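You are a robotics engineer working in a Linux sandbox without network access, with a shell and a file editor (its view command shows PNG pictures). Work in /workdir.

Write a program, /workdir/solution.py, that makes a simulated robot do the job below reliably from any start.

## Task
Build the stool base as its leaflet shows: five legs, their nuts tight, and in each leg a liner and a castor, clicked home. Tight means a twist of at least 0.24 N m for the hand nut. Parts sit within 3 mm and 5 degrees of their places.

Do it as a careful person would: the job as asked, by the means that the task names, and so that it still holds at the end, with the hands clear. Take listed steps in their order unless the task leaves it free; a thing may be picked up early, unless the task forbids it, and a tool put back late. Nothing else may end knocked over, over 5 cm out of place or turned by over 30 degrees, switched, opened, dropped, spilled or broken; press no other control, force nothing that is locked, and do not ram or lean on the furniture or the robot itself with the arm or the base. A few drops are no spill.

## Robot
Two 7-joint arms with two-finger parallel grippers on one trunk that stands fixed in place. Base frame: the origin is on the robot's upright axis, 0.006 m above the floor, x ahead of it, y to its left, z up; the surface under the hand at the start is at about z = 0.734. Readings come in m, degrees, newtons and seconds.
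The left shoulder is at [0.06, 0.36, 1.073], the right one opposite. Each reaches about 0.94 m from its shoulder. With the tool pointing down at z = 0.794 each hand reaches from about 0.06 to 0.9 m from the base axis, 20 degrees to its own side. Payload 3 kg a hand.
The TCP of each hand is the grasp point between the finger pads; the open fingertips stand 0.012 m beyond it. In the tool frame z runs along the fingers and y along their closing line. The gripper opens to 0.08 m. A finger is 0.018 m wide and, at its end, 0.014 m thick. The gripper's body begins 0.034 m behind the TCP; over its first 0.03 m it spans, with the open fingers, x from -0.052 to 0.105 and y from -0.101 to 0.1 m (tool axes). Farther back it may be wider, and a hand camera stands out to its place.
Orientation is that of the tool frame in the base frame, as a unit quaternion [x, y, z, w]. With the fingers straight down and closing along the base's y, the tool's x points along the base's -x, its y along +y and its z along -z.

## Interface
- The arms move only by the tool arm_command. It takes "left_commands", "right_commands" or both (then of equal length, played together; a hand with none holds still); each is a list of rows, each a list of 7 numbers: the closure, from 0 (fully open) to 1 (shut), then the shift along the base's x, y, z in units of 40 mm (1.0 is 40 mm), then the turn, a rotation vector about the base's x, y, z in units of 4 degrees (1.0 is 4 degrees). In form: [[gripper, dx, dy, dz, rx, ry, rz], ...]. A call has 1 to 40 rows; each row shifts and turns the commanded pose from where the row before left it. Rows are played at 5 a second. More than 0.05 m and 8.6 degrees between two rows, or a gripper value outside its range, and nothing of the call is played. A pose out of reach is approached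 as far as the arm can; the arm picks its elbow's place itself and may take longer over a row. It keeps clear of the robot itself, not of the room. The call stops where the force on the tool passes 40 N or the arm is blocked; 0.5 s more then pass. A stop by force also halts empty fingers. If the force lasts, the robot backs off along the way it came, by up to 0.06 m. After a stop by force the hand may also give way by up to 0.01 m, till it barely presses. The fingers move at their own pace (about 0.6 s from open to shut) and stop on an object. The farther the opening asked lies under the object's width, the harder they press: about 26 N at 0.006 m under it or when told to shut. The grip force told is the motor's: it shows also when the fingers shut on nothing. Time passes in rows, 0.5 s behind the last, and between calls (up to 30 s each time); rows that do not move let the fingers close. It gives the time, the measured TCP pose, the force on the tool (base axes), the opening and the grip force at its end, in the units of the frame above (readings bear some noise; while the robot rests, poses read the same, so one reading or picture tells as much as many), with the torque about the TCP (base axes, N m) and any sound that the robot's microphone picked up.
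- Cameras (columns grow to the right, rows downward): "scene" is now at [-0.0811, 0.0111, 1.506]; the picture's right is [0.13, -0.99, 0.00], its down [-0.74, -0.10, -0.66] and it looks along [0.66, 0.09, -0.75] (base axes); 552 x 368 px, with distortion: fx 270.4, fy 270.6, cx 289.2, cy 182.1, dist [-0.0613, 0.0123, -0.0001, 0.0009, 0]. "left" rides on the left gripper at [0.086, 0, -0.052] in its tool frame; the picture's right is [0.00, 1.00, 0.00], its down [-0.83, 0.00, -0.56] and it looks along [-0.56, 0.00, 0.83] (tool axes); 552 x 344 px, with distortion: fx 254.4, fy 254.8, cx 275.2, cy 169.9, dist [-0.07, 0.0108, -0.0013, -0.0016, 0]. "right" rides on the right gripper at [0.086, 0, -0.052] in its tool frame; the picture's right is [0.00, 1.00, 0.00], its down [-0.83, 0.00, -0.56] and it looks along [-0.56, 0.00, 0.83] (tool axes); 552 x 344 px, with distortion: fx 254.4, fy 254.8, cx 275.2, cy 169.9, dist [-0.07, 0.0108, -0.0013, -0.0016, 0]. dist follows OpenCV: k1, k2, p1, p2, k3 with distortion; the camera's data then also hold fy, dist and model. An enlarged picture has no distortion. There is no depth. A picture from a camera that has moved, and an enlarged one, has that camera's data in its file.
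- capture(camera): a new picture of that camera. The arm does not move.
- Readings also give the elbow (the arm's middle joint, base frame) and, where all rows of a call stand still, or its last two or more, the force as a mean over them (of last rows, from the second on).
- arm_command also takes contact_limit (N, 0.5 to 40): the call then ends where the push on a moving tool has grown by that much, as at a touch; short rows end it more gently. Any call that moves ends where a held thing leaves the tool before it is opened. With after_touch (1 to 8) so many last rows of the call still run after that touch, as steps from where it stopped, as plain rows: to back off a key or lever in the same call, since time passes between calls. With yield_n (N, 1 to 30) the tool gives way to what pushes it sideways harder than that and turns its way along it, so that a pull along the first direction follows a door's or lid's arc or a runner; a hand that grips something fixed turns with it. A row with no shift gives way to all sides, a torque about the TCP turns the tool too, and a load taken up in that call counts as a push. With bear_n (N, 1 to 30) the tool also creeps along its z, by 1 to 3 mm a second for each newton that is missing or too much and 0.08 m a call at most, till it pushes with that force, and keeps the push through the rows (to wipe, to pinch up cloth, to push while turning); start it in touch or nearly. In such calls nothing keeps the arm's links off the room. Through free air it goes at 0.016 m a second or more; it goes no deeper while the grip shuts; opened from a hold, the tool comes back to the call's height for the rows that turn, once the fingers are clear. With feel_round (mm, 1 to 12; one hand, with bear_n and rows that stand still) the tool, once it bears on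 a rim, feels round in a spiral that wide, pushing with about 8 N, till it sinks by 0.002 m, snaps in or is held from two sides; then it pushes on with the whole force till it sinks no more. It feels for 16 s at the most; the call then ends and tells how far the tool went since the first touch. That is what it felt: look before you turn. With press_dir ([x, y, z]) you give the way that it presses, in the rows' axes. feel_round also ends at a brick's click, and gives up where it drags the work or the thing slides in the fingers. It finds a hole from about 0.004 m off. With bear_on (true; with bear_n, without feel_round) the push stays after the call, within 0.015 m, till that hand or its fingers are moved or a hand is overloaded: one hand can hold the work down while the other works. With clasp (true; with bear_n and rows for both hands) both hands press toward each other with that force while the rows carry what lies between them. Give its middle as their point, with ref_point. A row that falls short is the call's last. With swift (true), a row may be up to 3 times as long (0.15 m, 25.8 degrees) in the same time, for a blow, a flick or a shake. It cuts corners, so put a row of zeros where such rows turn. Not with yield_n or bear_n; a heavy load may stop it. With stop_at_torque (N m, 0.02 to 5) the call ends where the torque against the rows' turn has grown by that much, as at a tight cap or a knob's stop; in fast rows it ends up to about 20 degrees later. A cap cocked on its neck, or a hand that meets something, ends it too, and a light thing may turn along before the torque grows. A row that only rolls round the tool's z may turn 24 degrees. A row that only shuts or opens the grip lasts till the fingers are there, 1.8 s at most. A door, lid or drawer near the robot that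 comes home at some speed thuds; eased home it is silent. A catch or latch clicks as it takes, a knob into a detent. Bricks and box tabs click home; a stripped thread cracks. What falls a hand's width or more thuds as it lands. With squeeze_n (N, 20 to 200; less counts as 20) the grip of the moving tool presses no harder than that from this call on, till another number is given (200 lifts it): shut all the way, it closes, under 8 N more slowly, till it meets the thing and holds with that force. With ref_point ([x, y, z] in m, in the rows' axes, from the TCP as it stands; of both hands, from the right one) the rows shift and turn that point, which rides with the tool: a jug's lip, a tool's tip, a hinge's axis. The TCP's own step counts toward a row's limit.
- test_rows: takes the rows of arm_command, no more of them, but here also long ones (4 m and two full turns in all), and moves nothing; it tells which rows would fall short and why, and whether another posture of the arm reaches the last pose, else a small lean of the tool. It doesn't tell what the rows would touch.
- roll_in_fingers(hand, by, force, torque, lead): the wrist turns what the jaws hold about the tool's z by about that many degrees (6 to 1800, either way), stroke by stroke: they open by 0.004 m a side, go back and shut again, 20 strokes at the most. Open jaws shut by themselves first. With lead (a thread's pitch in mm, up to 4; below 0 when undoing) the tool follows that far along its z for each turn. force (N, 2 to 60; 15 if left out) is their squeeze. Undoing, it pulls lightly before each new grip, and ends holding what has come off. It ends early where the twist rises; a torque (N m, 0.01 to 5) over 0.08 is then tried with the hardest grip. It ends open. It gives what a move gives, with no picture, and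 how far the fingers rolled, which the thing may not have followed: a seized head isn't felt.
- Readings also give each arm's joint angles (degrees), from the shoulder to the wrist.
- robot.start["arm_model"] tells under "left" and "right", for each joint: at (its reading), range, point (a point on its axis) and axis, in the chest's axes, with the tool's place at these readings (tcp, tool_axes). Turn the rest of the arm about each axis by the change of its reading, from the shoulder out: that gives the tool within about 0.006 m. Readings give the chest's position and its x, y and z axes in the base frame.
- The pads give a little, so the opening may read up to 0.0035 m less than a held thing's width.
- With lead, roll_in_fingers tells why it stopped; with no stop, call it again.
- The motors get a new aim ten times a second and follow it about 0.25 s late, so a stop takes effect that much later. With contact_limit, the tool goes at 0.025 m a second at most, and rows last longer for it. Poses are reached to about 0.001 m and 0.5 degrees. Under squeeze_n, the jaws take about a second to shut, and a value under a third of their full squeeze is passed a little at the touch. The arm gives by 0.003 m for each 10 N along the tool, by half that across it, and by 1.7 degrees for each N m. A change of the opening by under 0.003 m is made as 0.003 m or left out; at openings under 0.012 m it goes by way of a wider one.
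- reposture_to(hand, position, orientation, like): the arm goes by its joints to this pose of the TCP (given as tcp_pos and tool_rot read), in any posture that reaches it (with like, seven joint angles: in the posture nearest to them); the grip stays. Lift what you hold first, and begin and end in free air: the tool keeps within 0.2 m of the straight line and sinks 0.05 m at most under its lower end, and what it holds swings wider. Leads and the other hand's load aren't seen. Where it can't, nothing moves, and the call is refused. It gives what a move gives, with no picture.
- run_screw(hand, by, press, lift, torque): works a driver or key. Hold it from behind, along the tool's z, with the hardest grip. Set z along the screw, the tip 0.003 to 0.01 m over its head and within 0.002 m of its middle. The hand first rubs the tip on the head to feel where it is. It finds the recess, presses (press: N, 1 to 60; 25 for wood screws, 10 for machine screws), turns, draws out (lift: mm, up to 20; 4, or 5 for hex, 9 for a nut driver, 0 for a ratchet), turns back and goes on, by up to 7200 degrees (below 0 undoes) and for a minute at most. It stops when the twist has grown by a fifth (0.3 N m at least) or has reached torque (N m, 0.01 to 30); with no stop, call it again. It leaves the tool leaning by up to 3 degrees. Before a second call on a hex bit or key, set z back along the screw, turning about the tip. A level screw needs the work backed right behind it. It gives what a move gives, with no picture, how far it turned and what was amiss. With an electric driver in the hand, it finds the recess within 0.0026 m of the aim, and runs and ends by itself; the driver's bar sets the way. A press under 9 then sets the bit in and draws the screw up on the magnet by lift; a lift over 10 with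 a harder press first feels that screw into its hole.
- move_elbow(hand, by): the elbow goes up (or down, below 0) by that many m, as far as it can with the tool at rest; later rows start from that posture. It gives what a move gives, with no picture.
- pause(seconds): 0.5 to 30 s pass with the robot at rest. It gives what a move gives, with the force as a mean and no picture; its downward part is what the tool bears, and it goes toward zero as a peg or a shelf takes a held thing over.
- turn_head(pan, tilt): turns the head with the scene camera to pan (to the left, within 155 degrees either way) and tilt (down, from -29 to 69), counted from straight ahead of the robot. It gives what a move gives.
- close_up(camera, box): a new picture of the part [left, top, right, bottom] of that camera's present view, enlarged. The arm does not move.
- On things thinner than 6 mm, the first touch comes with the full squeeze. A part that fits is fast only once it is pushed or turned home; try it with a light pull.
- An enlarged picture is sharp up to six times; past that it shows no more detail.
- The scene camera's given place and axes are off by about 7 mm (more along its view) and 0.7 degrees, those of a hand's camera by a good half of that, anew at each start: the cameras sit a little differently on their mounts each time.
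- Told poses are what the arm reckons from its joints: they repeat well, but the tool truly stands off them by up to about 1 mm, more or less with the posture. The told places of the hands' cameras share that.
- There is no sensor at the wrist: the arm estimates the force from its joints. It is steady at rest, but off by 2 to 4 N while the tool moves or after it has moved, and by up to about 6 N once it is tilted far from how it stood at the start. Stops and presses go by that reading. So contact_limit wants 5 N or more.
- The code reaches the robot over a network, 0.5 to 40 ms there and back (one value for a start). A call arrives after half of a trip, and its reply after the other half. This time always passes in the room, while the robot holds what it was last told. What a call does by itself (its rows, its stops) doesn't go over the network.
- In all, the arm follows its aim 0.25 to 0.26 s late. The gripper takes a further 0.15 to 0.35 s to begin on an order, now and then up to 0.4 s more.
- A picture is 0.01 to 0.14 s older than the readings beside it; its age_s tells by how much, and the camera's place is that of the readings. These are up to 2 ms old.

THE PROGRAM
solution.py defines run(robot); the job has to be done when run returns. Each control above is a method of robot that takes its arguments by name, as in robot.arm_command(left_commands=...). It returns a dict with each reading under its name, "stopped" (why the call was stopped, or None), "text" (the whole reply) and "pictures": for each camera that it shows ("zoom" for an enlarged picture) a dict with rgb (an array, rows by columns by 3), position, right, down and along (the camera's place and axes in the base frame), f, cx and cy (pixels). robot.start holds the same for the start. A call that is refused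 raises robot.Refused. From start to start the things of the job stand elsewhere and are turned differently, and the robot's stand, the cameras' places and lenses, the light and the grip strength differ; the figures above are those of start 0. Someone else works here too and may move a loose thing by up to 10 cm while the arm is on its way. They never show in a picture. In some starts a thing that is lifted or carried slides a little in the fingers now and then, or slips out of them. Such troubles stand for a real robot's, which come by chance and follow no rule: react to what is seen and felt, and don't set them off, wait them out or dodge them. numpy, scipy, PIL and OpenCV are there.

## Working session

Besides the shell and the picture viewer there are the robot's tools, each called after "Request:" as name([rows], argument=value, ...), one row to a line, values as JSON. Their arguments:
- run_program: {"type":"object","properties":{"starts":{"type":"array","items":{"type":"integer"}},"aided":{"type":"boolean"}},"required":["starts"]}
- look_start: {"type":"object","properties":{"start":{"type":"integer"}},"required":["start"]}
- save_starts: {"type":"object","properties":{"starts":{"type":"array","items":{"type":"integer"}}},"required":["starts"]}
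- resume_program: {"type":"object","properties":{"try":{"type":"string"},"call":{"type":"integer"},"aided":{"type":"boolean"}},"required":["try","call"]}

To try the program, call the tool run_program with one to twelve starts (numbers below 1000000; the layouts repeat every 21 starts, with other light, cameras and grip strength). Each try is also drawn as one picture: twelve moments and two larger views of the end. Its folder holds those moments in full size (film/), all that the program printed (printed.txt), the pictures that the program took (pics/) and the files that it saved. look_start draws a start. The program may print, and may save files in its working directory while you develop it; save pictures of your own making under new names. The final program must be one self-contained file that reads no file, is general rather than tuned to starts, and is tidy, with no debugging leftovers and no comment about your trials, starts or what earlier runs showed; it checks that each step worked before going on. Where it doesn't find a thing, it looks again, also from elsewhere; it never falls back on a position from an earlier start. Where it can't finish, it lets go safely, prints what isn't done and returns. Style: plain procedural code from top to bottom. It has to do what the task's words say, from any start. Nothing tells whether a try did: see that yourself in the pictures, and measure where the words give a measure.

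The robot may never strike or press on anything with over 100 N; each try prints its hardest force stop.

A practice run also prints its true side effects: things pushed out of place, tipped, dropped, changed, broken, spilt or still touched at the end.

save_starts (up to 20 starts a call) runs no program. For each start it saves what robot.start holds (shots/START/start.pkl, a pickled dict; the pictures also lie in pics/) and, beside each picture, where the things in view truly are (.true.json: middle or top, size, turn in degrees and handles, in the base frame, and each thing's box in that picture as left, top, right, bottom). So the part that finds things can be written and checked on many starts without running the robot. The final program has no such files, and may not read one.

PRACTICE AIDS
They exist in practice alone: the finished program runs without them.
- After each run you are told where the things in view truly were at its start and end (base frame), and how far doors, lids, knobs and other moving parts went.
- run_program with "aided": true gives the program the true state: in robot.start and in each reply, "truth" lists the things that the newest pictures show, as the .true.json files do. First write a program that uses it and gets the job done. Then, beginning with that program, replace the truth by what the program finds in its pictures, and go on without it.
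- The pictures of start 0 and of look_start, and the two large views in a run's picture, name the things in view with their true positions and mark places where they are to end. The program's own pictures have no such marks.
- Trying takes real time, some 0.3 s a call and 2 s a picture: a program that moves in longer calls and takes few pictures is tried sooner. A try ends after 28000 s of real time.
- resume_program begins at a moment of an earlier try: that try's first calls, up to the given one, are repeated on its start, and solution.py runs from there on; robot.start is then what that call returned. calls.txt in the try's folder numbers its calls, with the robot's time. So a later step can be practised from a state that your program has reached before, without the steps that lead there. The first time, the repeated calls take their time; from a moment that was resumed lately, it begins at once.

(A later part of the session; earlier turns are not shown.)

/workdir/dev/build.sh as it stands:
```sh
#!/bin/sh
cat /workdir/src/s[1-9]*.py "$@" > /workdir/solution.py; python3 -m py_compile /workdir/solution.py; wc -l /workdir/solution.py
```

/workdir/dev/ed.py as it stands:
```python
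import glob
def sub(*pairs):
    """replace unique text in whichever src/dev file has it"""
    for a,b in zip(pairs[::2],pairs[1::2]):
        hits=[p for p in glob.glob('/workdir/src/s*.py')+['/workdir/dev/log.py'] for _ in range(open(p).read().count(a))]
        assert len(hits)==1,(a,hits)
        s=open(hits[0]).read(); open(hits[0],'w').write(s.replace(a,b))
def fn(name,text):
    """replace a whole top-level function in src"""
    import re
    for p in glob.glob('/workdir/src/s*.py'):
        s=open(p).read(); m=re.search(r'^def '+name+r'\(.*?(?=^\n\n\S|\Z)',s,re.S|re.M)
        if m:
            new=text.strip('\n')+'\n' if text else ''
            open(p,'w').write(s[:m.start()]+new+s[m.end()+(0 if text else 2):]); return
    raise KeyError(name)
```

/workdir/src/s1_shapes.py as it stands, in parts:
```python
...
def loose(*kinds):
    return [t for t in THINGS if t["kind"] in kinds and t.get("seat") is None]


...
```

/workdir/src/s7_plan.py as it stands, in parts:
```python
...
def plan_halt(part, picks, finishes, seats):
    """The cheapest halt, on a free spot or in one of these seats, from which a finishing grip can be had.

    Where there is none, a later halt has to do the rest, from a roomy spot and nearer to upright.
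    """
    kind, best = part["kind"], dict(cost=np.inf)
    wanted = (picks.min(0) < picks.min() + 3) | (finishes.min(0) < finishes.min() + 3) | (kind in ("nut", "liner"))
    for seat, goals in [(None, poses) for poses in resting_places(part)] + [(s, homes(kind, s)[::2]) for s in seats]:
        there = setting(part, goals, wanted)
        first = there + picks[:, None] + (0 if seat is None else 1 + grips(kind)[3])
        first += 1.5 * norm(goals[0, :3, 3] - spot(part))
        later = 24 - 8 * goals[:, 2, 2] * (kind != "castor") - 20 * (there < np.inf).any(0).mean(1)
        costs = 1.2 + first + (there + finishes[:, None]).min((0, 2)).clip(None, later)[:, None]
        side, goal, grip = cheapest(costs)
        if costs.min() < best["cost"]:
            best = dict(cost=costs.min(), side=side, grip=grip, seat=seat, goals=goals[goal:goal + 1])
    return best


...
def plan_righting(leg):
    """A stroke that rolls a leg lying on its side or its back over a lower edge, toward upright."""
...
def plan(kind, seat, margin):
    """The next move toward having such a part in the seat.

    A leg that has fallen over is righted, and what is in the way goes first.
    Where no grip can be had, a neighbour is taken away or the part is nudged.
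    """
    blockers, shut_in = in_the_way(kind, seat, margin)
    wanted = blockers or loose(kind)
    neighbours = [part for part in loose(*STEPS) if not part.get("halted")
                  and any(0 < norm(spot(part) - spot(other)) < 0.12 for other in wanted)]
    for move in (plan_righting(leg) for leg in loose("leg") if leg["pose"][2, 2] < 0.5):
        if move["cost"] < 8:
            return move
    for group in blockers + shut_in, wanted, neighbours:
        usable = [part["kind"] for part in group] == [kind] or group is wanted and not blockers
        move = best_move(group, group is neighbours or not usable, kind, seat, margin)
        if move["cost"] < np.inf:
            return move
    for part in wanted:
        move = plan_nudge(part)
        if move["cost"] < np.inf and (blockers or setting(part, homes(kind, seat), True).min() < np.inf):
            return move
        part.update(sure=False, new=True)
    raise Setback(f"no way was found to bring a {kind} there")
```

```bash
cd /workdir/dev; cat > e28.py <<'E'
from ed import *
sub('''later = 24 - 8 * goals[:, 2, 2] * (kind != "castor") - 20 * (there < np.inf).any(0).mean(1)''',
'''later = 24 + 16 * (1 - goals[:, 2, 2]) * (kind != "castor") - 10 * (there < np.inf).any(0).mean(1)''')
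E
python3 e28.py; (timeout 560 python3 mc.py nut 7-12 16-17 22-23 28-29 > /tmp/n.txt 2>&1; timeout 200 python3 mc.py liner 12-13 18-19 22-23 >> /tmp/n.txt 2>&1) &  timeout 560 python3 mc.py leg 0-24 > /tmp/l.txt 2>&1; wait; cat /tmp/n.txt /tmp/l.txt
```

```text
ok  nut 7 lay 83 leg4 r108 y-76 t180 nuL180:65 nuL90:44 nuL90:4 nuL0:2 18s
ok  nut 8 lay 79 leg3 r213 y57 t180 nuL180:65 nuL103:8 nuL0:4 13s
ok  nut 9 lay 74 leg3 r279 y72 t180 nuL103:52 nuL90:5 nuL0:3 11s
BAD nut 10 lay 80 leg4 r254 y43 t90 liL0:1 caL90:4 Nnu:2 liL0:1 Nnu:1 Nnu:1 Nnu:1 Nnu:1 Nnu:1 Nnu:-0 LOOP 26s
ok  nut 11 lay 66 leg4 r256 y70 t180 nuL180:64 nuL103:48 nuL90:5 nuL0:3 14s
ok  nut 16 lay 76 leg3 r106 y75 t180 nuL180:65 nuL90:14 nuL0:4 10s
ok  nut 22 lay 80 leg4 r163 y75 t180 nuL180:58 nuR103:47 nuR90:5 nuR0:3 15s
ok  nut 28 lay 78 leg4 r114 y-74 t180 nuL180:65 nuL103:48 nuL90:4 nuL0:3 15s
ok  liner 12 lay 77 leg3 r129 y73 t180 liL180:56 liL106:48 liL76:3 liL0:1 17s
ok  liner 18 lay 82 leg3 r157 y80 t180 liL180:56 liL106:48 liL76:3 liL0:2 14s
ok  liner 22 lay 80 leg4 r163 y75 t180 liR106:51 liR76:3 liR0:2 10s
ok  leg 0 lay 81 leg0 r199 y143 t90 Nle:1 leL0:2 3s
ok  leg 1 lay 75 leg1 r284 y10 t90 leR90:40 Nle:0 leL0:1 7s
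ok  leg 2 lay 81 leg1 r162 y88 t0 leR0:3 4s
ok  leg 3 lay 80 leg1 r253 y50 t0 leR0:1 2s
ok  leg 4 lay 79 leg2 r319 y-126 t90 Nle:1 leR0:1 1s
ok  leg 5 lay 78 leg1 r297 y153 t90 Nle:1 leR0:1 4s
ok  leg 6 lay 74 leg2 r340 y-244 t90 Nle:1 leR0:1 4s
ok  leg 7 lay 83 leg1 r356 y157 t90 Nle:0 leR0:1 2s
ok  leg 8 lay 79 leg2 r279 y-147 t0 leR0:1 1s
ok  leg 9 lay 74 leg2 r358 y-224 t90 Nle:2 leR0:2 3s
ok  leg 10 lay 80 leg1 r180 y-67 t90 leR90:41 Nle:0 leL0:1 12s
ok  leg 11 lay 66 leg1 r156 y-106 t0 leL0:2 3s
ok  leg 12 lay 77 leg2 r338 y-178 t0 leR0:1 1s
ok  leg 13 lay 82 leg2 r264 y-75 t0 leR0:3 2s
ok  leg 14 lay 66 leg1 r334 y204 t90 Nle:1 leR0:2 1s
ok  leg 15 lay 82 leg2 r270 y-171 t90 Nle:1 leR0:1 4s
ok  leg 16 lay 76 leg1 r208 y-125 t0 leR0:1 4s
ok  leg 17 lay 79 leg1 r306 y-23 t90 Nle:0 leR0:2 4s
ok  leg 18 lay 82 leg1 r276 y174 t90 Nle:1 leR0:1 3s
ok  leg 19 lay 77 leg2 r317 y-163 t90 Nle:1 leR0:1 1s
ok  leg 20 lay 82 leg1 r351 y93 t0 leR0:1 2s
ok  leg 21 lay 71 leg1 r167 y92 t90 Nle:1 leR0:3 1s
ok  leg 22 lay 80 leg1 r392 y-1 t90 Nle:0 leR0:1 4s
ok  leg 23 lay 63 leg1 r222 y155 t0 leR0:2 1s
```

```bash
cd /workdir/dev; cat > e29.py <<'E'
from ed import *
sub('''    for move in (plan_righting(leg) for leg in loose("leg") if leg["pose"][2, 2] < 0.5):
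        if move["cost"] < 8:
            return move
''','''    if kind == "leg" and all(leg["pose"][2, 2] < 0.5 for leg in loose("leg")):
        for move in map(plan_righting, loose("leg")):
            if move["cost"] < 5:
                return move
''')
E
python3 e29.py; cat > t11.py <<'E'

_nj=next_job
def next_job(tries):
    j=_nj(tries); return j if j and j[0]=='leg' and sum(tries.values())<9 else None
E
sh build.sh log.py t11.py; ./o 028_start3016 "TESTDROP|PLAN|slipped" 80 | head -6;  ./o 028_start3022 "TESTDROP|PLAN|slipped" 80 | head -6
```

```text
1986 /workdir/solution.py
#131 PLAN leg 2 leg [-207 -335 11] left cost 1.0 grip [-45 0 3] 32 0 lean 0 cam+
#183 PLAN leg 3 castor [194 161 22] left cost 5.6 grip [0 -16 0] 50 0 lean 30 ca
#223 PLAN leg 3 leg [-135 -363 12] left cost 1.0 grip [-30 0 3] 32 0 lean 0 cam+
#274 PLAN leg 4 leg [-64 -363 12] left cost 6.9 grip [-46 0 10] 32 3 lean 11 cam
#287 TESTDROP leg [-8 -181 91]
#289 PRINT leg 5: the leg has slipped out of the fingers
#126 PLAN leg 2 leg [-135 -362 13] left cost 0.8 grip [-30 0 3] 32 0 lean 0 cam-
#186 PLAN leg 3 leg [-65 -362 13] left cost 0.8 grip [-30 0 3] 32 0 lean 0 cam+0
#198 TESTDROP leg [100 43 103]
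#200 PRINT leg 4: the leg has slipped out of the fingers
#259 PLAN leg 3 leg [5 -362 13] left cost 1.2 grip [-29 0 4] 32 0 lean 10 cam-0.
#507 PLAN leg 3 leg [-141 560 0] left cost 1.7 grip [-47 0 5] 32 0 lean 20 cam+0
```

```bash
cd /workdir; ls; ls src dev runs | head -150; wc -l src/*.py solution.py; cat dev/build.sh dev/t10.py dev/t11.py dev/log.py
```

```text
__pycache__
dev
mont.py
pics
runs
shots
solution.py
src
src_bak_024
src_bak_028
start0
dev:
al.py
b0.py
b1.py
b2.py
b3.py
ba.py
build.sh
c1.py
calib.pkl
cases.pkl
cases2.pkl
e.py
e1.py
e10.py
e11.py
e12.py
e13.py
e14.py
e15.py
e16.py
e2.py
e20.py
e21.py
e22.py
e23.py
e24.py
e25.py
e26.py
e27.py
e28.py
e29.py
e3.py
e4.py
e5.py
e6.py
e7.py
e8.py
e9.py
ed.py
fin.py
fv.py
h1.py
h2.py
hubs.pkl
i1.py
kin.py
kinlib.py
lay.py
layouts.pkl
lib0.py
lib1.py
log.py
m1.py
m2.py
m3.py
m4.py
mc.py
mock.py
o
p1.py
parts.pkl
pp.py
q.py
r1.py
r2.py
r3.py
r4.py
r5.py
r6.py
r7.py
r8.py
show.py
sv.py
t.py
t0.py
t1.py
t10.py
t11.py
t2.py
t3.py
t4.py
t5.py
t6.py
t6p.py
t7.py
t7p.py
t8.py
t9.py
tr.py
v1.py
v2.py
v3.py
vis.py
x1.py
x2.py
x3.py

runs:
002_start1
004_start0
005_start0
006_start0
007_start0
008_start0
009_start0
010_start0
011_start0
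012_start2
012_start3
012_start5
012_start7
013_start21
013_start22
013_start25
013_start27
013_start29
013_start30
013_start31
013_start32
013_start33
013_start34
013_start35
013_start36
014_start37
014_start38
014_start39
014_start40
014_start41
015_start1
016_start1
017_start42
018_start42
018_start43
018_start45
019_start42
019_start43
019_start45
020_start63
020_start64
020_start65
020_start66
020_start67
020_start68
020_start69
020_start70
020_start71
020_start72
020_start73
   271 src/s1_shapes.py
   151 src/s2_vision.py
   169 src/s3_search.py
   257 src/s4_arm.py
    49 src/s5_seats.py
   236 src/s6_survey.py
   303 src/s7_plan.py
   369 src/s8_skills.py
    76 src/s9_run.py
  1986 solution.py
  3867 total
#!/bin/sh
cat /workdir/src/s[1-9]*.py "$@" > /workdir/solution.py; python3 -m py_compile /workdir/solution.py; wc -l /workdir/solution.py

# dev stress test: my own harness lets go of parts on the way, and misses a click
RNG=[None]; DROP=[None]; _carry2=carry; _play2=play; DROPS=Counter()
def carry(robot,hand,target):
    RNG[0]=RNG[0] or np.random.default_rng(int(robot.start['pictures']['scene']['rgb'].sum()))
    d=norm((tool(hand)-target)[:3,3]); k=ARMS[hand]['load']['kind']
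    DROP[0]=int(RNG[0].uniform(0,1)*(2+d/.017)) if d>.1 and DROPS[k]<1 and RNG[0].uniform()<.3 else None
    try: _carry2(robot,hand,target)
    finally: DROP[0]=None
def play(robot,hand,steps,**k):
    if DROP[0] is None: return _play2(robot,hand,steps,**k)
    if DROP[0]>=len(steps): DROP[0]-=len(steps); return _play2(robot,hand,steps,**k)
    n=DROP[0]+1; DROP[0]=None; _play2(robot,hand,steps[:n],**k); p=ARMS[hand]['load']; DROPS[p['kind']]+=1
    say('TESTDROP',p['kind'],where(p).round()); c=max(0,1-(opening(hand)+.008)/.08)
    robot.arm_command(**{hand+'_commands':[[c]+[0]*6]*5})
    _play2(robot,hand,[np.r_[0,0,.01,0,0,0]]*0+[np.zeros(6)]*6)
    return _play2(robot,hand,steps[n:] or [np.zeros(6)],**k)
_put=put; MISSED=[0]
def put(robot,hand,goals,seat=None):
    p=ARMS[hand]['load']; _put(robot,hand,goals,seat)
    if p['kind']=='castor' and p.get('fast') and not MISSED[0] and RNG[0].uniform()<.15: MISSED[0]=1; p['fast']=False; say('TESTMISS')

_nj=next_job
def next_job(tries):
    j=_nj(tries); return j if j and j[0]=='leg' and sum(tries.values())<9 else None


import pickle,time,traceback
np.set_printoptions(precision=1,suppress=True,linewidth=200)
LOG=[]; OUT=open('out.txt','w'); TRUTH={}
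KN={'stool leg':'leg','hand nut':'nut','socket liner':'liner','new castor':'castor'}
MID=dict(castor=(0,0,-.0135),liner=(0,0,-.008),leg=(0,0,0),nut=(0,0,0))
_print=print
def say(*a): _print('%6.1f'%READINGS.get('t',0),'#%d'%CALLS[0],*a,file=OUT,flush=True)
CALLS=[0]; NPIC=[0]
class Spy:
    def __init__(s,r): s.r=r; s.start=r.start; s.Refused=r.Refused
    def __getattr__(s,n):
        def f(**k):
            CALLS[0]+=1
            try: o=getattr(s.r,n)(**k)
            except s.Refused as e: say('REFUSED',n,str(e)[:150]); raise
            if n=='close_up': TRUTH['now']=o.get('truth'); TRUTH['rgb']=o['pictures']['zoom']['rgb']
            if o.get('stopped') and 'asked' not in o['stopped']: say('STOP',n,o['stopped'][:150])
            for l in o['text'].split('\n'):
                if 'heard' in l or 'out of reach' in l: say('TEXT',l[:150])
            return o
        return f
def slim(t): return {k:v for k,v in t.items() if k not in('only_in','views')}
def state(): return dict(things=[slim(t) for t in THINGS],errors={c:CAMERAS[c]['error'] for c in CAMERAS},readings={k:v for k,v in READINGS.items() if k not in('pictures','arm_model','truth','text')})
_look=look
def look(robot,camera,point,radius):
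    v=_look(robot,camera,point,radius); v['id']=len(LOG)
    LOG.append(dict({k:x for k,x in v.items() if k!='image'},jpg=cv2.imencode('.png',TRUTH['rgb'])[1],truth=TRUTH['now'],point=point,radius=radius,call=CALLS[0],**state())); return v
def err(t):
    p=apply(t['pose'],MID[t['kind']]); T=[x for x in TRUTH.get('now') or [] if KN.get(x['name'])==t['kind']]
    if not T: return ''
    x=min(T,key=lambda x:norm(x['centre']-p)); return 'err %s tilt %.0f/%s'%((p-x['centre'])*1000,np.degrees(np.arccos(t['pose'][2,2].clip(-1,1))),x['tilt'])
def where(t): return apply(inv(the('jig')['pose']),spot(t))*1000
_inspect=inspect
def inspect(robot,part,*a):
    p=spot(part); s0=part.get('score',0); _inspect(robot,part,*a)
    say('inspect v%d'%(len(LOG)-2),part['kind'],where(part).round(),'score %.2f>%.2f'%(s0,part['score']),'moved %.0f'%(norm(spot(part)-p)*1000),'seat',part['seat'],'' if any(t is part for t in THINGS) else 'GONE',err(part))
def dump():
    LOG.append(state()); pickle.dump(LOG,open('log.pkl','wb')); LOG.pop()
def finish(robot):
    pickle.dump(robot.start,open('start.pkl','wb')); dump(); robot.turn_head(pan=150,tilt=-20); robot.capture(camera='scene')
    for h in HANDS:
        try: travel(robot,h,upright(.35,.62 if h=='left' else -.62,1.1,90 if h=='left' else -90)@frame(pitch=-30)); robot.capture(camera=h)
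        except Exception: pass
def tw(t): return np.r_[t[:3]*1000,np.degrees(t[3:])]
def desc(T): return 'lean %.0f cam%+.1f slant %.0f'%(np.degrees(np.arccos(-T[2,2].clip(-1,1))),T[2,0],np.degrees(np.arcsin(T[2,1])))
_confirm=confirm
def confirm(robot,hand,part):
    p=part['pose']; r=_confirm(robot,hand,part); say('  confirm v%d'%(len(LOG)-1),part['kind'],r,'score %.2f'%LASTFIT[0]['score'],tw(twist_to(p,LASTFIT[0]['pose'])),err(part)); return r
LASTFIT=[None]; _fit=fit
def fit(things,*a,**k): _fit(things,*a,**k); LASTFIT[0]=things[0]
_measure_hold=measure_hold
def measure_hold(robot,hand,*a):
    h=ARMS[hand]['hold']; part=ARMS[hand]['load']; r=_measure_hold(robot,hand,*a)
    say('  hold v%d'%(len(LOG)-1),'score %.2f n%d'%(part['score'],part['seen']),tw(twist_to(h,ARMS[hand]['hold'])),'open',opening(hand),err(part)); return r
_sight_seat=sight_seat; _likeliest=likeliest
def likeliest(g): LASTFIT[0]=_likeliest(g); return LASTFIT[0]
def sight_seat(robot,hand,kind,seat,views):
    m=mouth(kind,seat); r=_sight_seat(robot,hand,kind,seat,views); say('  sight v%d'%(len(LOG)-1),'score %.2f n%d'%(LASTFIT[0]['score'],LASTFIT[0]['seen']),tw(twist_to(m,mouth(kind,seat)))[[0,1,2,5]]); return r
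TRACE=[]; _play=play
def play(robot,hand,steps,**k):
    r=_play(robot,hand,steps,**k); TRACE.append((tool(hand),np.r_[r[hand+'_ft_force'],r[hand+'_moment']],opening(hand))); return r
_push=push; PUSHES=[]
def push(robot,hand,target,*a):
    f0=np.r_[READINGS[hand+'_ft_force'],READINGS[hand+'_moment']]; TRACE[:]=[(tool(hand),f0,opening(hand))]; r=_push(robot,hand,target,*a)
    A=np.array([np.r_[tw(twist_to(target,t)),f-f0,o*1000] for t,f,o in TRACE]); PUSHES.append(A)
    say('  push p%d short %.1f'%(len(PUSHES)-1,r*1000),'from',A[0,:2],'end',A[-2,:6],'F',A[-2,6:9],'open',A[-2,-1].round(1),' '.join('%.0f:%.0f'%(a[2],a[8]) for a in A[1:-1] if a[8]>2.5)); return r
_plan=plan
def plan(kind,seat,margin):
    t=time.time(); m=_plan(kind,seat,margin); p=m['part']
    if 'stroke' in m: say('PLAN NUDGE',kind,seat,p['kind'],where(p).round(),HANDS[m['side']],'cost %.1f'%m['cost'],tw(twist_to(*m['stroke'][::2]))[:2],desc(m['stroke'][0])); return m
    G=grips(p['kind']); g=G[0][m['grip']]
    say('PLAN',kind,seat,p['kind'],where(p).round(),HANDS[m['side']],'cost %.1f'%m['cost'],'grip',(g[:3,3]*1000).round(),'%.0f'%(G[1][m['grip']]*1000),m['approach'][3],desc(p['pose']@g),'->',m['seat'],desc(m['goals'][0]@g),'%.0fs'%(time.time()-t)); return m
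_roll=roll
def roll(robot,hand,angle,stride,**k):
    r=_roll(robot,hand,angle,stride,**k)
    if angle>0: say('    roll %.0f of %.0f'%(r,angle),'q7',joints(hand)[6],READINGS[hand+'_ft_force'],READINGS[hand+'_moment'][2],opening(hand),str(READINGS['stopped'])[:40])
    return r
_carry=carry; _travel=travel; CARRY=[0]
def travel(robot,hand,target):
    if ARMS[hand]['load']: say('  TRAVEL loaded, off %.0f mm'%(norm((tool(hand)-target)[:3,3])*1000),(postures(hand,target[None])[0][0]-joints(hand)).round())
    _travel(robot,hand,target)
def carry(robot,hand,target):
    t=READINGS['t']; d=norm((tool(hand)-target)[:3,3]); _carry(robot,hand,target); say('  carry %.0f mm %.0f s'%(d*1000,READINGS['t']-t),tw(twist_to(target,tool(hand))))
_measure_skew=measure_skew
def measure_skew(robot,leg):
    r=_measure_skew(robot,leg); say('  skew v%d'%(len(LOG)-3),leg['seat'],'%.1f'%(r*1000),'score %.2f hub %.2f'%(leg['score'],the('hub')['score']),tw(twist_to(the('jig')['pose'],the('hub')['pose']))[[0,1,5]],'centre %.1f'%(1000*(inv(home('leg',leg['seat']))@leg['pose'])[1,3]),
        np.array([1000*apply(inv(home('nut',n['seat'])),spot(n))[1] for n in THINGS if n['kind']=='nut' and n.get('fast')]),err(leg)); return r
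def print(*a): say('PRINT',*a); _print(*a)
_advance=advance; T0=time.time(); LIMIT=9000
def advance(robot,kind,seat,margin):
    if time.time()-T0>LIMIT: raise TimeoutError('dev limit')
    _advance(robot,kind,seat,margin)
    if is_done(kind,seat): say('DONE',kind,seat,'wall %.0f'%(time.time()-T0))
_run=run
def run(robot):
    robot=Spy(robot)
    try: _run(robot)
    except Exception: print(traceback.format_exc()[-600:])
    pickle.dump(PUSHES,open('push.pkl','wb')); finish(robot)
```

```bash
cd /workdir; cat src/s1_shapes.py src/s2_vision.py
```

```text
"""Builds the stool base: five legs, then five hand nuts, five liners and five castors.

The hub and the parts are found by fitting their shapes to the edges in the pictures. For each
seat the program looks over the table, plans a grasp that suits both the part and the seat (by way
of a free spot where no single grasp does), measures the part in the hand, and feels it home.

Poses are 4 x 4 matrices in the base frame, lengths are in m and angles in degrees.
"""
from collections import Counter
from functools import lru_cache
from itertools import islice, product

import cv2
import numpy as np
from numpy.linalg import inv, norm
from scipy.spatial.transform import Rotation

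HANDS = ("left", "right")
STEPS = ("leg", "nut", "liner", "castor")
UP = np.array([0.0, 0.0, 1.0])

READINGS = {}       # the robot's latest readings
SOUNDS = Counter()  # the clicks of castors going home and the pops of castors coming out
ARMS = {}           # for each hand: its kinematics, its commanded pose and what it holds
CAMERAS = {}        # for each camera: its lens, its mount and the error of that mount
THINGS = []         # all that lies on the table: kind, pose and, once fitted, the number of its seat
FAILED = []         # tool poses at which something went wrong; later plans shun them
SWEEPS = []         # the views taken in search of missing parts; later ones come from other sides
DECOYS = []         # the supposed parts that a close look did not bear out


# ---------------------------------------------------------------- geometry

def frame(x=0.0, y=0.0, z=0.0, roll=0.0, pitch=0.0, yaw=0.0):
    pose = np.eye(4)
    pose[:3, :3] = Rotation.from_euler("xyz", [roll, pitch, yaw], degrees=True).as_matrix()
    pose[:3, 3] = x, y, z
    return pose


def shifted(pose, shift):
    pose = pose.copy()
    pose[..., :3, 3] += shift
    return pose


def moved(pose, twist):
    """The pose shifted by twist[:3] and turned about its origin by twist[3:] (radians)."""
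    pose = shifted(pose, twist[:3])
    pose[:3, :3] = Rotation.from_rotvec(twist[3:]).as_matrix() @ pose[:3, :3]
    return pose


def twist_to(start, end):
    turn = Rotation.from_matrix(end[..., :3, :3] @ np.swapaxes(start[..., :3, :3], -1, -2))
    return np.concatenate([end[..., :3, 3] - start[..., :3, 3], turn.as_rotvec()], -1)


def apply(pose, points):
    points = np.asarray(points, float)
    origin = pose[..., None, :3, 3] if points.ndim > 1 else pose[..., :3, 3]
    return points @ np.swapaxes(pose[..., :3, :3], -1, -2) + origin


def unit(vectors):
    return vectors / np.maximum(norm(vectors, axis=-1, keepdims=True), 1e-12)


def heading(vector):
    return np.degrees(np.arctan2(vector[..., 1], vector[..., 0]))


def box(pose, x, y, z, bevel=0.0):
    return pose, (x / 2, y / 2, z / 2, 0, bevel)


def rod(pose, radius, length, bevel=0.0):
    return pose, (radius, radius, length / 2, 1, bevel)


def pack(solids):
    """Boxes and rods as two arrays: frames, and rows of (half sizes, is round, bevel)."""
    return np.array([s[0] for s in solids]).reshape(-1, 4, 4), np.array([s[1] for s in solids]).reshape(-1, 5)


def placed(pose, solids):
    return [(pose @ place, size) for place, size in solids]


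def distance(points, solids, limit=0.03):
    """How far each point is from the nearest solid, up to the limit; below zero inside."""
    flat = points.reshape(-1, 3)
    nearest, low, high = np.full(len(flat), limit), flat.min(0), flat.max(0)
    for place, (x, y, z, is_round, bevel) in solids:
        span = np.abs(place[:3, :3]) @ (x, y, z) + limit
        if (place[:3, 3] + span < low).any() or (place[:3, 3] - span > high).any():
            continue
        near = np.flatnonzero(flat[:, 2] < place[2, 3] + span[2])
        local = np.abs((flat[near] - place[:3, 3]) @ place[:3, :3]).T
        if is_round:
            over = np.array([np.hypot(local[0], local[1]) - x, local[2] - z]) + bevel
        else:
            over = local - [[x], [y], [z]]
        nearest[near] = np.minimum(nearest[near], norm(over.clip(0), axis=0) + over.max(0).clip(None, 0) - bevel)
    return nearest.reshape(points.shape[:-1])


def hidden(points, eye, solids, grow):
    """Which points the solids, grown by that much, hide from the eye."""
    frames, sizes = pack(solids)
    half = (sizes[:, :3] - 0.3 * sizes[:, 4:] + grow)[:, None]
    start = (points - frames[:, None, :3, 3]) @ frames[:, :3, :3]
    ray = (eye - points) @ frames[:, :3, :3] + 1e-12
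    enter = ((-np.sign(ray) * half - start) / ray).max(-1)
    leave = ((np.sign(ray) * half - start) / ray).min(-1)
    flat = (ray[..., :2] ** 2).sum(-1)
    middle = -(start * ray)[..., :2].sum(-1) / flat
    chord = middle ** 2 - ((start[..., :2] ** 2).sum(-1) - half[..., 0] ** 2) / flat
    chord = np.where(sizes[:, 3:4] > 0, np.sqrt(np.maximum(chord, 0)), np.inf)
    return (np.maximum(enter, middle - chord).clip(0, 1) < np.minimum(leave, middle + chord).clip(0, 1)).any(0)


def circle(pose, radius, pitch=0.002):
    """Points and tangents along a circle."""
    angle = np.linspace(0, 2 * np.pi, max(12, int(2 * np.pi * radius / pitch)), endpoint=False)
    radial = np.c_[np.cos(angle), np.sin(angle), 0 * angle]
    return np.c_[apply(pose, radius * radial), np.cross(UP, radial) @ pose[:3, :3].T]


def line(a, b, pitch=0.002):
    """Points and tangents along a straight edge."""
    count = max(1, int(norm(b - a) / pitch))
    return np.c_[a + (b - a) * (np.arange(count)[:, None] + 0.5) / count, np.tile(unit(b - a), (count, 1))]


def sharp_edges(solids, pitch):
    edges = [np.zeros((0, 6))]
    for place, (x, y, z, is_round, bevel) in solids:
        if not is_round:
            corners = apply(place, list(product((-x, x), (-y, y), (-z, z))))
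            edges += [line(corners[i], corners[i | b], pitch) for i in range(8) for b in (1, 2, 4) if not i & b]
        elif not bevel:
            edges += [circle(place @ frame(z=end), x, pitch) for end in (-z, z)]
    return np.vstack(edges)


def skin(solids, pitch):
    """Points spread over the surfaces of the solids."""
    points = []
    for place, (x, y, z, is_round, _) in solids:
        grid = np.array(list(product(*(np.linspace(-1, 1, int(2 * h / pitch) + 2 + is_round) for h in (x, y, z)))))
        grid = grid[np.abs(grid).max(1) == 1]
        if is_round:
            grid[:, :2] = unit(grid[:, :2]) * np.abs(grid[:, :2]).max(1, keepdims=True)
        points.append(apply(place, grid * (x, y, z)))
    return np.vstack(points)


# ---------------------------------------------------------------- the kit

def shape(solids, marks=(), pitch=0.002, plain=True, **facts):
    """A thing's solids and its edges: those of the solids (if plain) and the marks, such as holes."""
    drawn = solids if plain else []
    return dict(solids=solids, rods=[s for s in drawn if s[1][3]], pitch=pitch,
                edges=np.vstack([sharp_edges(drawn, pitch), *marks]), **facts)


def leg_edges():
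    """A bar with a hole for the stud at one end, and at the other a boss with a blind socket."""
    edges = [line(*np.array([(x, y, -0.011), (x, y, 0.008)])) for x in (-0.098, 0.07) for y in (-0.0155, 0.0155)]
    for side, face, boss in np.array([(15.3, 9, 12), (15.5, -11.5, -12)]) / 1000:
        corners = np.array([(0.064, side, face), (-0.098, side, face), (-0.098, -side, face), (0.064, -side, face)])
        edges += [line(a, b, pitch) for a, b, pitch in zip(corners, corners[1:], (0.003, 0.0015, 0.003))]
        edges += [circle(frame(0.08, 0, boss), 0.0179, 0.0015), circle(frame(-0.08, 0, face), 0.0049, 0.001)]
    return edges + [circle(frame(0.08, 0, 0.012), 0.0087, 0.001)]


def nut_edges():
    """A star knob on a round collar."""
    rim = [apply(frame(yaw=22.5 * i), (0.0139 if i % 2 else 0.0161, 0, 0)) for i in range(17)]
    edges = [line(corner - 0.0035 * UP, corner + 0.0085 * UP, 0.004) for corner in rim[:16:2]]
    edges += [line(a + z * UP, b + z * UP) for a, b in zip(rim, rim[1:]) for z in (-0.0035, 0.0085)]
    edges += [circle(frame(z=z), 0.009) for z in (-0.0085, -0.0035)]
    return edges + [circle(frame(z=z), 0.0041, 0.001) for z in (-0.0085, 0.0085)]


def pad_edges():
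    """Where the dark pads of the open fingers end, in the tool frame."""
    ends = np.array([[(9, 49.2, -3), (9, 49.2, 8)], [(9, 40, 9.8), (9, 48, 9.8)], [(7, 49.2, -4.5), (-7, 49.2, -4.5)]])
    return [line(*(pair * (0.001, side, 0.001)), 0.0001) for pair in ends for side in (-0.001, 0.001)]


# The jig's and the hub's origins lie on the hub's axis in the board's top, x away from the robot.
SPOKES = [frame(yaw=180 + 72 * k) for k in range(5)]
TABLE_Z = -0.012

# For the parts: the nose is the point that enters first, and it is home so deep below the seat's mouth.
# Higher than rim over its home it may still catch on an edge, and is pressed with no more than its touch (N).
# Rest is the origin's usual height over what it lies on, shade the range of its brightness against
# its surroundings, and least the score that a fit of it has to reach.
SHAPES = {
    "jig": shape(
        [box(frame(-0.015, -0.02, -0.006), 0.45, 0.92, 0.012), box(frame(-0.051, 0.3425, 0.012), 0.362, 0.175, 0.024)]
        + [box(spoke @ frame(0.205, 0, 0.012), 0.04, 0.04, 0.024) for spoke in SPOKES], pitch=0.008),
    "hub": shape(
        [rod(frame(z=0.02), 0.0798, 0.008), rod(frame(z=0.0341), 0.031, 0.0202)]
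        + [rod(spoke @ frame(0.055, 0, 0.042), 0.004, 0.036, 0.001) for spoke in SPOKES],
        [circle(frame(z=0.0442), 0.0246)], radius=0.085, grain=0.003),
    "pads": shape([], pad_edges(), radius=0.06),
    "leg": shape(
        [box(frame(-0.0155, 0, -0.0015), 0.166, 0.032, 0.021, 0.0022), rod(frame(0.08), 0.0183, 0.024, 0.0012)],
        leg_edges(),
        plain=False, radius=0.1, grain=0.0033, nose=(-0.08, 0, -0.012), depth=0.036, rim=0.006, touch=3.5,
        rest=0.012, shade=(0, 9), least=0.4),
    "nut": shape(
        [rod(frame(z=0.0025), 0.0139, 0.012), rod(frame(z=-0.006), 0.009, 0.005)], nut_edges(), plain=False,
        radius=0.018, grain=0.0016, nose=(0, 0, -0.0085), depth=0.0065, rim=0.0035, touch=3.5,
        rest=0.0085, shade=(0, 0.85), least=0.42),
    "liner": shape(
        [rod(frame(), 0.013, 0.008), rod(frame(z=-0.012), 0.008, 0.016)],
        [circle(frame(z=z), 0.0056, 0.001) for z in (0.004, -0.02)],
        pitch=0.001, radius=0.021, grain=0.0016, nose=(0, 0, -0.02), depth=0.016, rim=0.013, touch=6.5,
        rest=0.006, shade=(0.85, 9), least=0.48),
    "castor": shape(
        [rod(frame(y=y, roll=90), 0.025, 0.013, 0.0028) for y in (-0.0157, 0.0157)]
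        + [rod(frame(roll=90), 0.0214, 0.0154), rod(frame(-0.013, 0, -0.0155), 0.0092, 0.031),
           rod(frame(-0.013, 0, -0.0414), 0.0052, 0.0208, 0.001)],
        [circle(frame(y=y, roll=90), 0.0159) for y in (-0.0224, 0.0224)],
        radius=0.055, grain=0.002, nose=(-0.013, 0, -0.0518), depth=0.0208, rim=0.008, touch=5,
        rest=0.025, shade=(0, 1.1), least=0.35),
}


def hand_solids(opening):
    """The gripper in its tool frame: the two fingers' tips and shafts, then body, camera and wrist."""
    sides = (-1, 1)
    return ([box(frame(0, s * (opening / 2 + 0.007), 0.002), 0.018, 0.014, 0.02) for s in sides]
            + [box(frame(0, s * (opening / 2 + 0.0135), -0.019, roll=s * 25), 0.02, 0.014, 0.032) for s in sides]
            + [box(frame(z=-0.044), 0.044, 0.202, 0.02), box(frame(z=-0.08), 0.064, 0.202, 0.052),
               box(frame(-0.0415, 0, -0.063), 0.023, 0.034, 0.038),
               box(frame(0.093, 0, -0.065, pitch=-34), 0.025, 0.042, 0.027),
               box(frame(0.058, 0, -0.085, pitch=-15), 0.06, 0.03, 0.02),
               rod(frame(z=-0.18), 0.046, 0.15), rod(frame(z=-0.13), 0.08, 0.04)])


def solids_of(things):
    return [solid for thing in things for solid in placed(thing["pose"], SHAPES[thing["kind"]]["solids"])]


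def obstacles(*spared):
    """The solids of the room (table, leaflets, side bench), of the hub's ribs and of all things but these."""
    room = [box(frame(z=TABLE_Z - 0.1), 2, 3, 0.2), box(frame(0.42, 0, 0.1), 0.2, 3, 0.36),
            box(frame(0, -0.85, 0), 0.8, 0.6, 0.24), rod(frame(z=0.0275), 0.079, 0.007)]
    return placed(the("jig")["pose"], room) + solids_of(others(*spared))


def others(*things):
    return [thing for thing in THINGS if not any(thing is t for t in things)]


def the(kind, seat=None):
    return next((t for t in THINGS if t["kind"] == kind and t.get("seat") == seat), None)


def loose(*kinds):
    return [t for t in THINGS if t["kind"] in kinds and t.get("seat") is None]


def spot(thing):
    return thing["pose"][:3, 3]


# ---------------------------------------------------------------- pictures and edges

def camera_pose(picture):
    pose = frame(*picture["position"])
    pose[:3, :3] = Rotation.from_matrix(np.array([picture[k] for k in ("right", "down", "along")]).T).as_matrix()
    return pose


def boost(colours):
    """The gain that makes an edge in the shade count about as much as one in the light."""
    return 8 / np.sqrt(np.maximum(colours.mean(-1), 0) + 8)


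def make_view(camera, picture, screens=()):
    """An enlarged picture made ready for fitting. Screens are solids that stand in its way."""
    image = cv2.GaussianBlur(picture["rgb"].astype(np.float32), (0, 0), 0.9)
    noise = np.median(norm(image[1:] - image[:-1], axis=2) * boost(image[1:]))
    return dict(camera=camera, told=camera_pose(picture), image=image, noise=noise, f=picture["f"],
                centre=np.array([picture["cx"], picture["cy"]]), screens=list(screens))


def eye_of(view):
    return view["told"] @ CAMERAS[view["camera"]]["error"]


def project(view, points):
    local = apply(inv(eye_of(view)), points)
    return view["f"] * local[..., :2] / np.maximum(local[..., 2:], 1e-3) + view["centre"]


def rays(view, pixels):
    return unit(np.c_[(pixels - view["centre"]) / view["f"], np.ones(len(pixels))]) @ eye_of(view)[:3, :3].T


def on_level(view, pixels, z):
    eye, ray = eye_of(view)[:3, 3], rays(view, pixels)
    return eye + ray * (z - eye[2]) / np.minimum(ray[:, 2:], -1e-3)


def in_picture(view, pixels, margin=4):
    return ((pixels > margin) & (pixels < np.array(view["image"].shape[1::-1]) - 1 - margin)).all(-1)


def outline(kind, eye):
    """Points and tangents of the edges that a thing shows to an eye, both in its own frame."""
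    model = SHAPES[kind]
    edges = [model["edges"]]
    for place, (radius, _, half, _, bevel) in model["rods"]:
        middle, axis = place[:3, 3], place[:3, 2] * (half - bevel)
        side = unit(np.cross(axis, eye - middle)) * radius
        for sign in (-1, 1):
            edges.append(line(middle + sign * side - axis, middle + sign * side + axis, model["pitch"]))
            if bevel:
                rim = circle(shifted(place, sign * axis), radius - bevel, model["pitch"])
                out = unit(np.cross(rim[:, 3:], eye - rim[:, :3]))
                out *= np.sign((out * (rim[:, :3] - middle - sign * axis)).sum(1, keepdims=True))
                rim[:, :3] += bevel * out
                edges.append(rim[sign * out @ place[:3, 2] > -0.02])
    edges = np.vstack(edges)
    if kind == "leg" and eye[2] > 0.7 * abs(eye[1]):  # seen from above, its sides mirror the board and hardly show
        edges = edges[edges[:, 2] > 0.0085]
    return edges[~hidden(edges[:, :3], eye, model["solids"], -0.0001)]


def visible_edges(view, thing, screens):
    pose, eye = thing["pose"], eye_of(view)[:3, 3]
    edges = outline(thing["kind"], apply(inv(pose), eye))
    points, tangents = apply(pose, edges[:, :3]), edges[:, 3:] @ pose[:3, :3].T
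    keep = in_picture(view, project(view, points)) & (np.abs((tangents * unit(points - eye)).sum(1)) < 0.95)
    keep[keep] = ~hidden(points[keep], eye, screens, 0.001)
    return points[keep], tangents[keep]


def match_edges(view, points, tangents, reach):
    """Looks for each model edge within reach across it. Gives directions, gaps along them and weights."""
    eye = eye_of(view)[:3, 3]
    pixels = project(view, points)
    along = unit(project(view, points + 1e-4 * tangents) - pixels)
    across = along[:, ::-1] * (-1, 1)
    normals = unit(np.cross(points - eye, tangents))
    gain = ((project(view, points + 1e-4 * normals) - pixels) * across).sum(1) / 1e-4
    span = max(2.0, np.ceil(reach * np.median(np.abs(gain))))
    offsets = np.arange(-span - 1, span + 1.1, 0.5)
    grid = pixels[:, None] + across[:, None] * offsets[:, None]
    strips = [cv2.remap(view["image"], (grid + slide * along[:, None]).astype(np.float32), None, cv2.INTER_CUBIC,
                        borderMode=cv2.BORDER_REPLICATE) for slide in (-2, 0, 2)]
    profile = sum(strips) / 3
    slope = norm(profile[:, 2:] - profile[:, :-2], axis=2)
    before, here, after = slope[:, :-2], slope[:, 1:-1], slope[:, 2:]
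    skew = norm(strips[2] - strips[0], axis=2)[:, 2:-2] / (4 * here + 1e-3)
    strength = np.maximum(here * boost(profile[:, 2:-2]) - 1.5 * view["noise"], 0)
    strength = strength / (strength + 2) * (here >= before) * (here >= after) / (1 + (skew / (0.15 + 60 * reach)) ** 4)
    best = np.arange(len(points)), (strength * np.exp(-(offsets[2:-2] / span) ** 2)).argmax(1)
    peak = 0.25 * (before - after)[best] / np.minimum((before - 2 * here + after)[best], -1e-6)
    return normals, (offsets[2:-2][best[1]] + peak.clip(-0.5, 0.5)) / gain, strength[best], 1 / np.abs(gain)


def screens_for(view, thing, things):
    """The solids that may hide some of the thing in this view."""
    solids = solids_of([t for t in things if t is not thing])
    frames, sizes = pack(solids)
    sight = unit(spot(thing) - eye_of(view)[:3, 3])
    off = norm(np.cross(frames[:, :3, 3] - spot(thing), sight), axis=1) - norm(sizes[:, :3], axis=1)
    return view["screens"] + [s for s, o in zip(solids, off) if o < SHAPES[thing["kind"]].get("radius", 1)]


def fit(things, views, slack, around, reaches=(0.004, 0.003, 0.002, 0.001, 0.001), axes=np.eye(3), calibrate=()):
    """Moves the things till their edges lie on those in the views; the things around may hide them.

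    Slack is how far each may be off at first: shifts and turns, along and about the axes. The mounts
    of the cameras in calibrate are fitted too. Each thing gets a score, the share of its edges found,
    and the number of edge points seen.
    """
    first = [thing["pose"] for thing in things]
    size = 6 * (len(things) + len(calibrate))
    prior = np.diag(np.tile([0.005] * 3 + [0.01] * 3, size // 6) ** -2.0)
    for i, off in enumerate(np.broadcast_to(slack, (len(things), 6))):
        scale = np.kron(np.eye(2), axes) / np.r_[off[:3], np.radians(off[3:])]
        prior[6 * i:6 * i + 6, 6 * i:6 * i + 6] = scale @ scale.T
    screens = [[screens_for(view, thing, around) for view in views] for thing in things]
    for reach in reaches:
        rows = [np.zeros((0, size + 4))]
        for (i, thing), (j, view) in product(enumerate(things), enumerate(views)):
            points, tangents = visible_edges(view, thing, screens[i][j])
            if len(points) < 8 or thing.get("only_in", view) is not view:
                continue
            normals, gaps, strength, pixel = match_edges(view, points, tangents, reach)
            slopes = np.zeros((len(points), size // 6, 6))
            slopes[:, i] = np.c_[normals, np.cross(points - spot(thing), normals)]
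            if view["camera"] in calibrate:
                eye = eye_of(view)
                slopes[:, len(things) + calibrate.index(view["camera"])] = -np.c_[
                    normals @ eye[:3, :3], np.cross(points - eye[:3, 3], normals) @ eye[:3, :3]]
            blur = np.hypot(0.4 * pixel, 0.0002)
            rows.append(np.c_[slopes.reshape(-1, size), gaps, strength, blur, np.full(len(points), i)])
        rows = np.vstack(rows)
        slopes, (gaps, strength, blur, owner) = rows[:, :size], rows[:, size:].T
        drift = np.concatenate([twist_to(a, thing["pose"]) for a, thing in zip(first, things)]
                               + [twist_to(np.eye(4), CAMERAS[camera]["error"]) for camera in calibrate])
        step = np.zeros(size)
        for _ in range(6):
            weight = strength / (2 * blur) ** 2 / (1 + ((gaps - slopes @ step) / np.maximum(reach / 4, blur)) ** 2)
            step = np.linalg.solve((slopes.T * weight) @ slopes + prior, slopes.T @ (weight * gaps) - prior @ drift)
        found = strength * np.exp(-((gaps - slopes @ step) / (2.2 * blur)) ** 2)
        for i, (thing, twist) in enumerate(zip(things, step.reshape(-1, 6))):
            seen = np.sum(owner == i)
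            thing.update(pose=moved(thing["pose"], twist), seen=seen, score=found[owner == i].sum() / (seen + 5))
        for camera, twist in zip(calibrate, step.reshape(-1, 6)[len(things):]):
            CAMERAS[camera]["error"] = CAMERAS[camera]["error"] @ moved(np.eye(4), twist)
```

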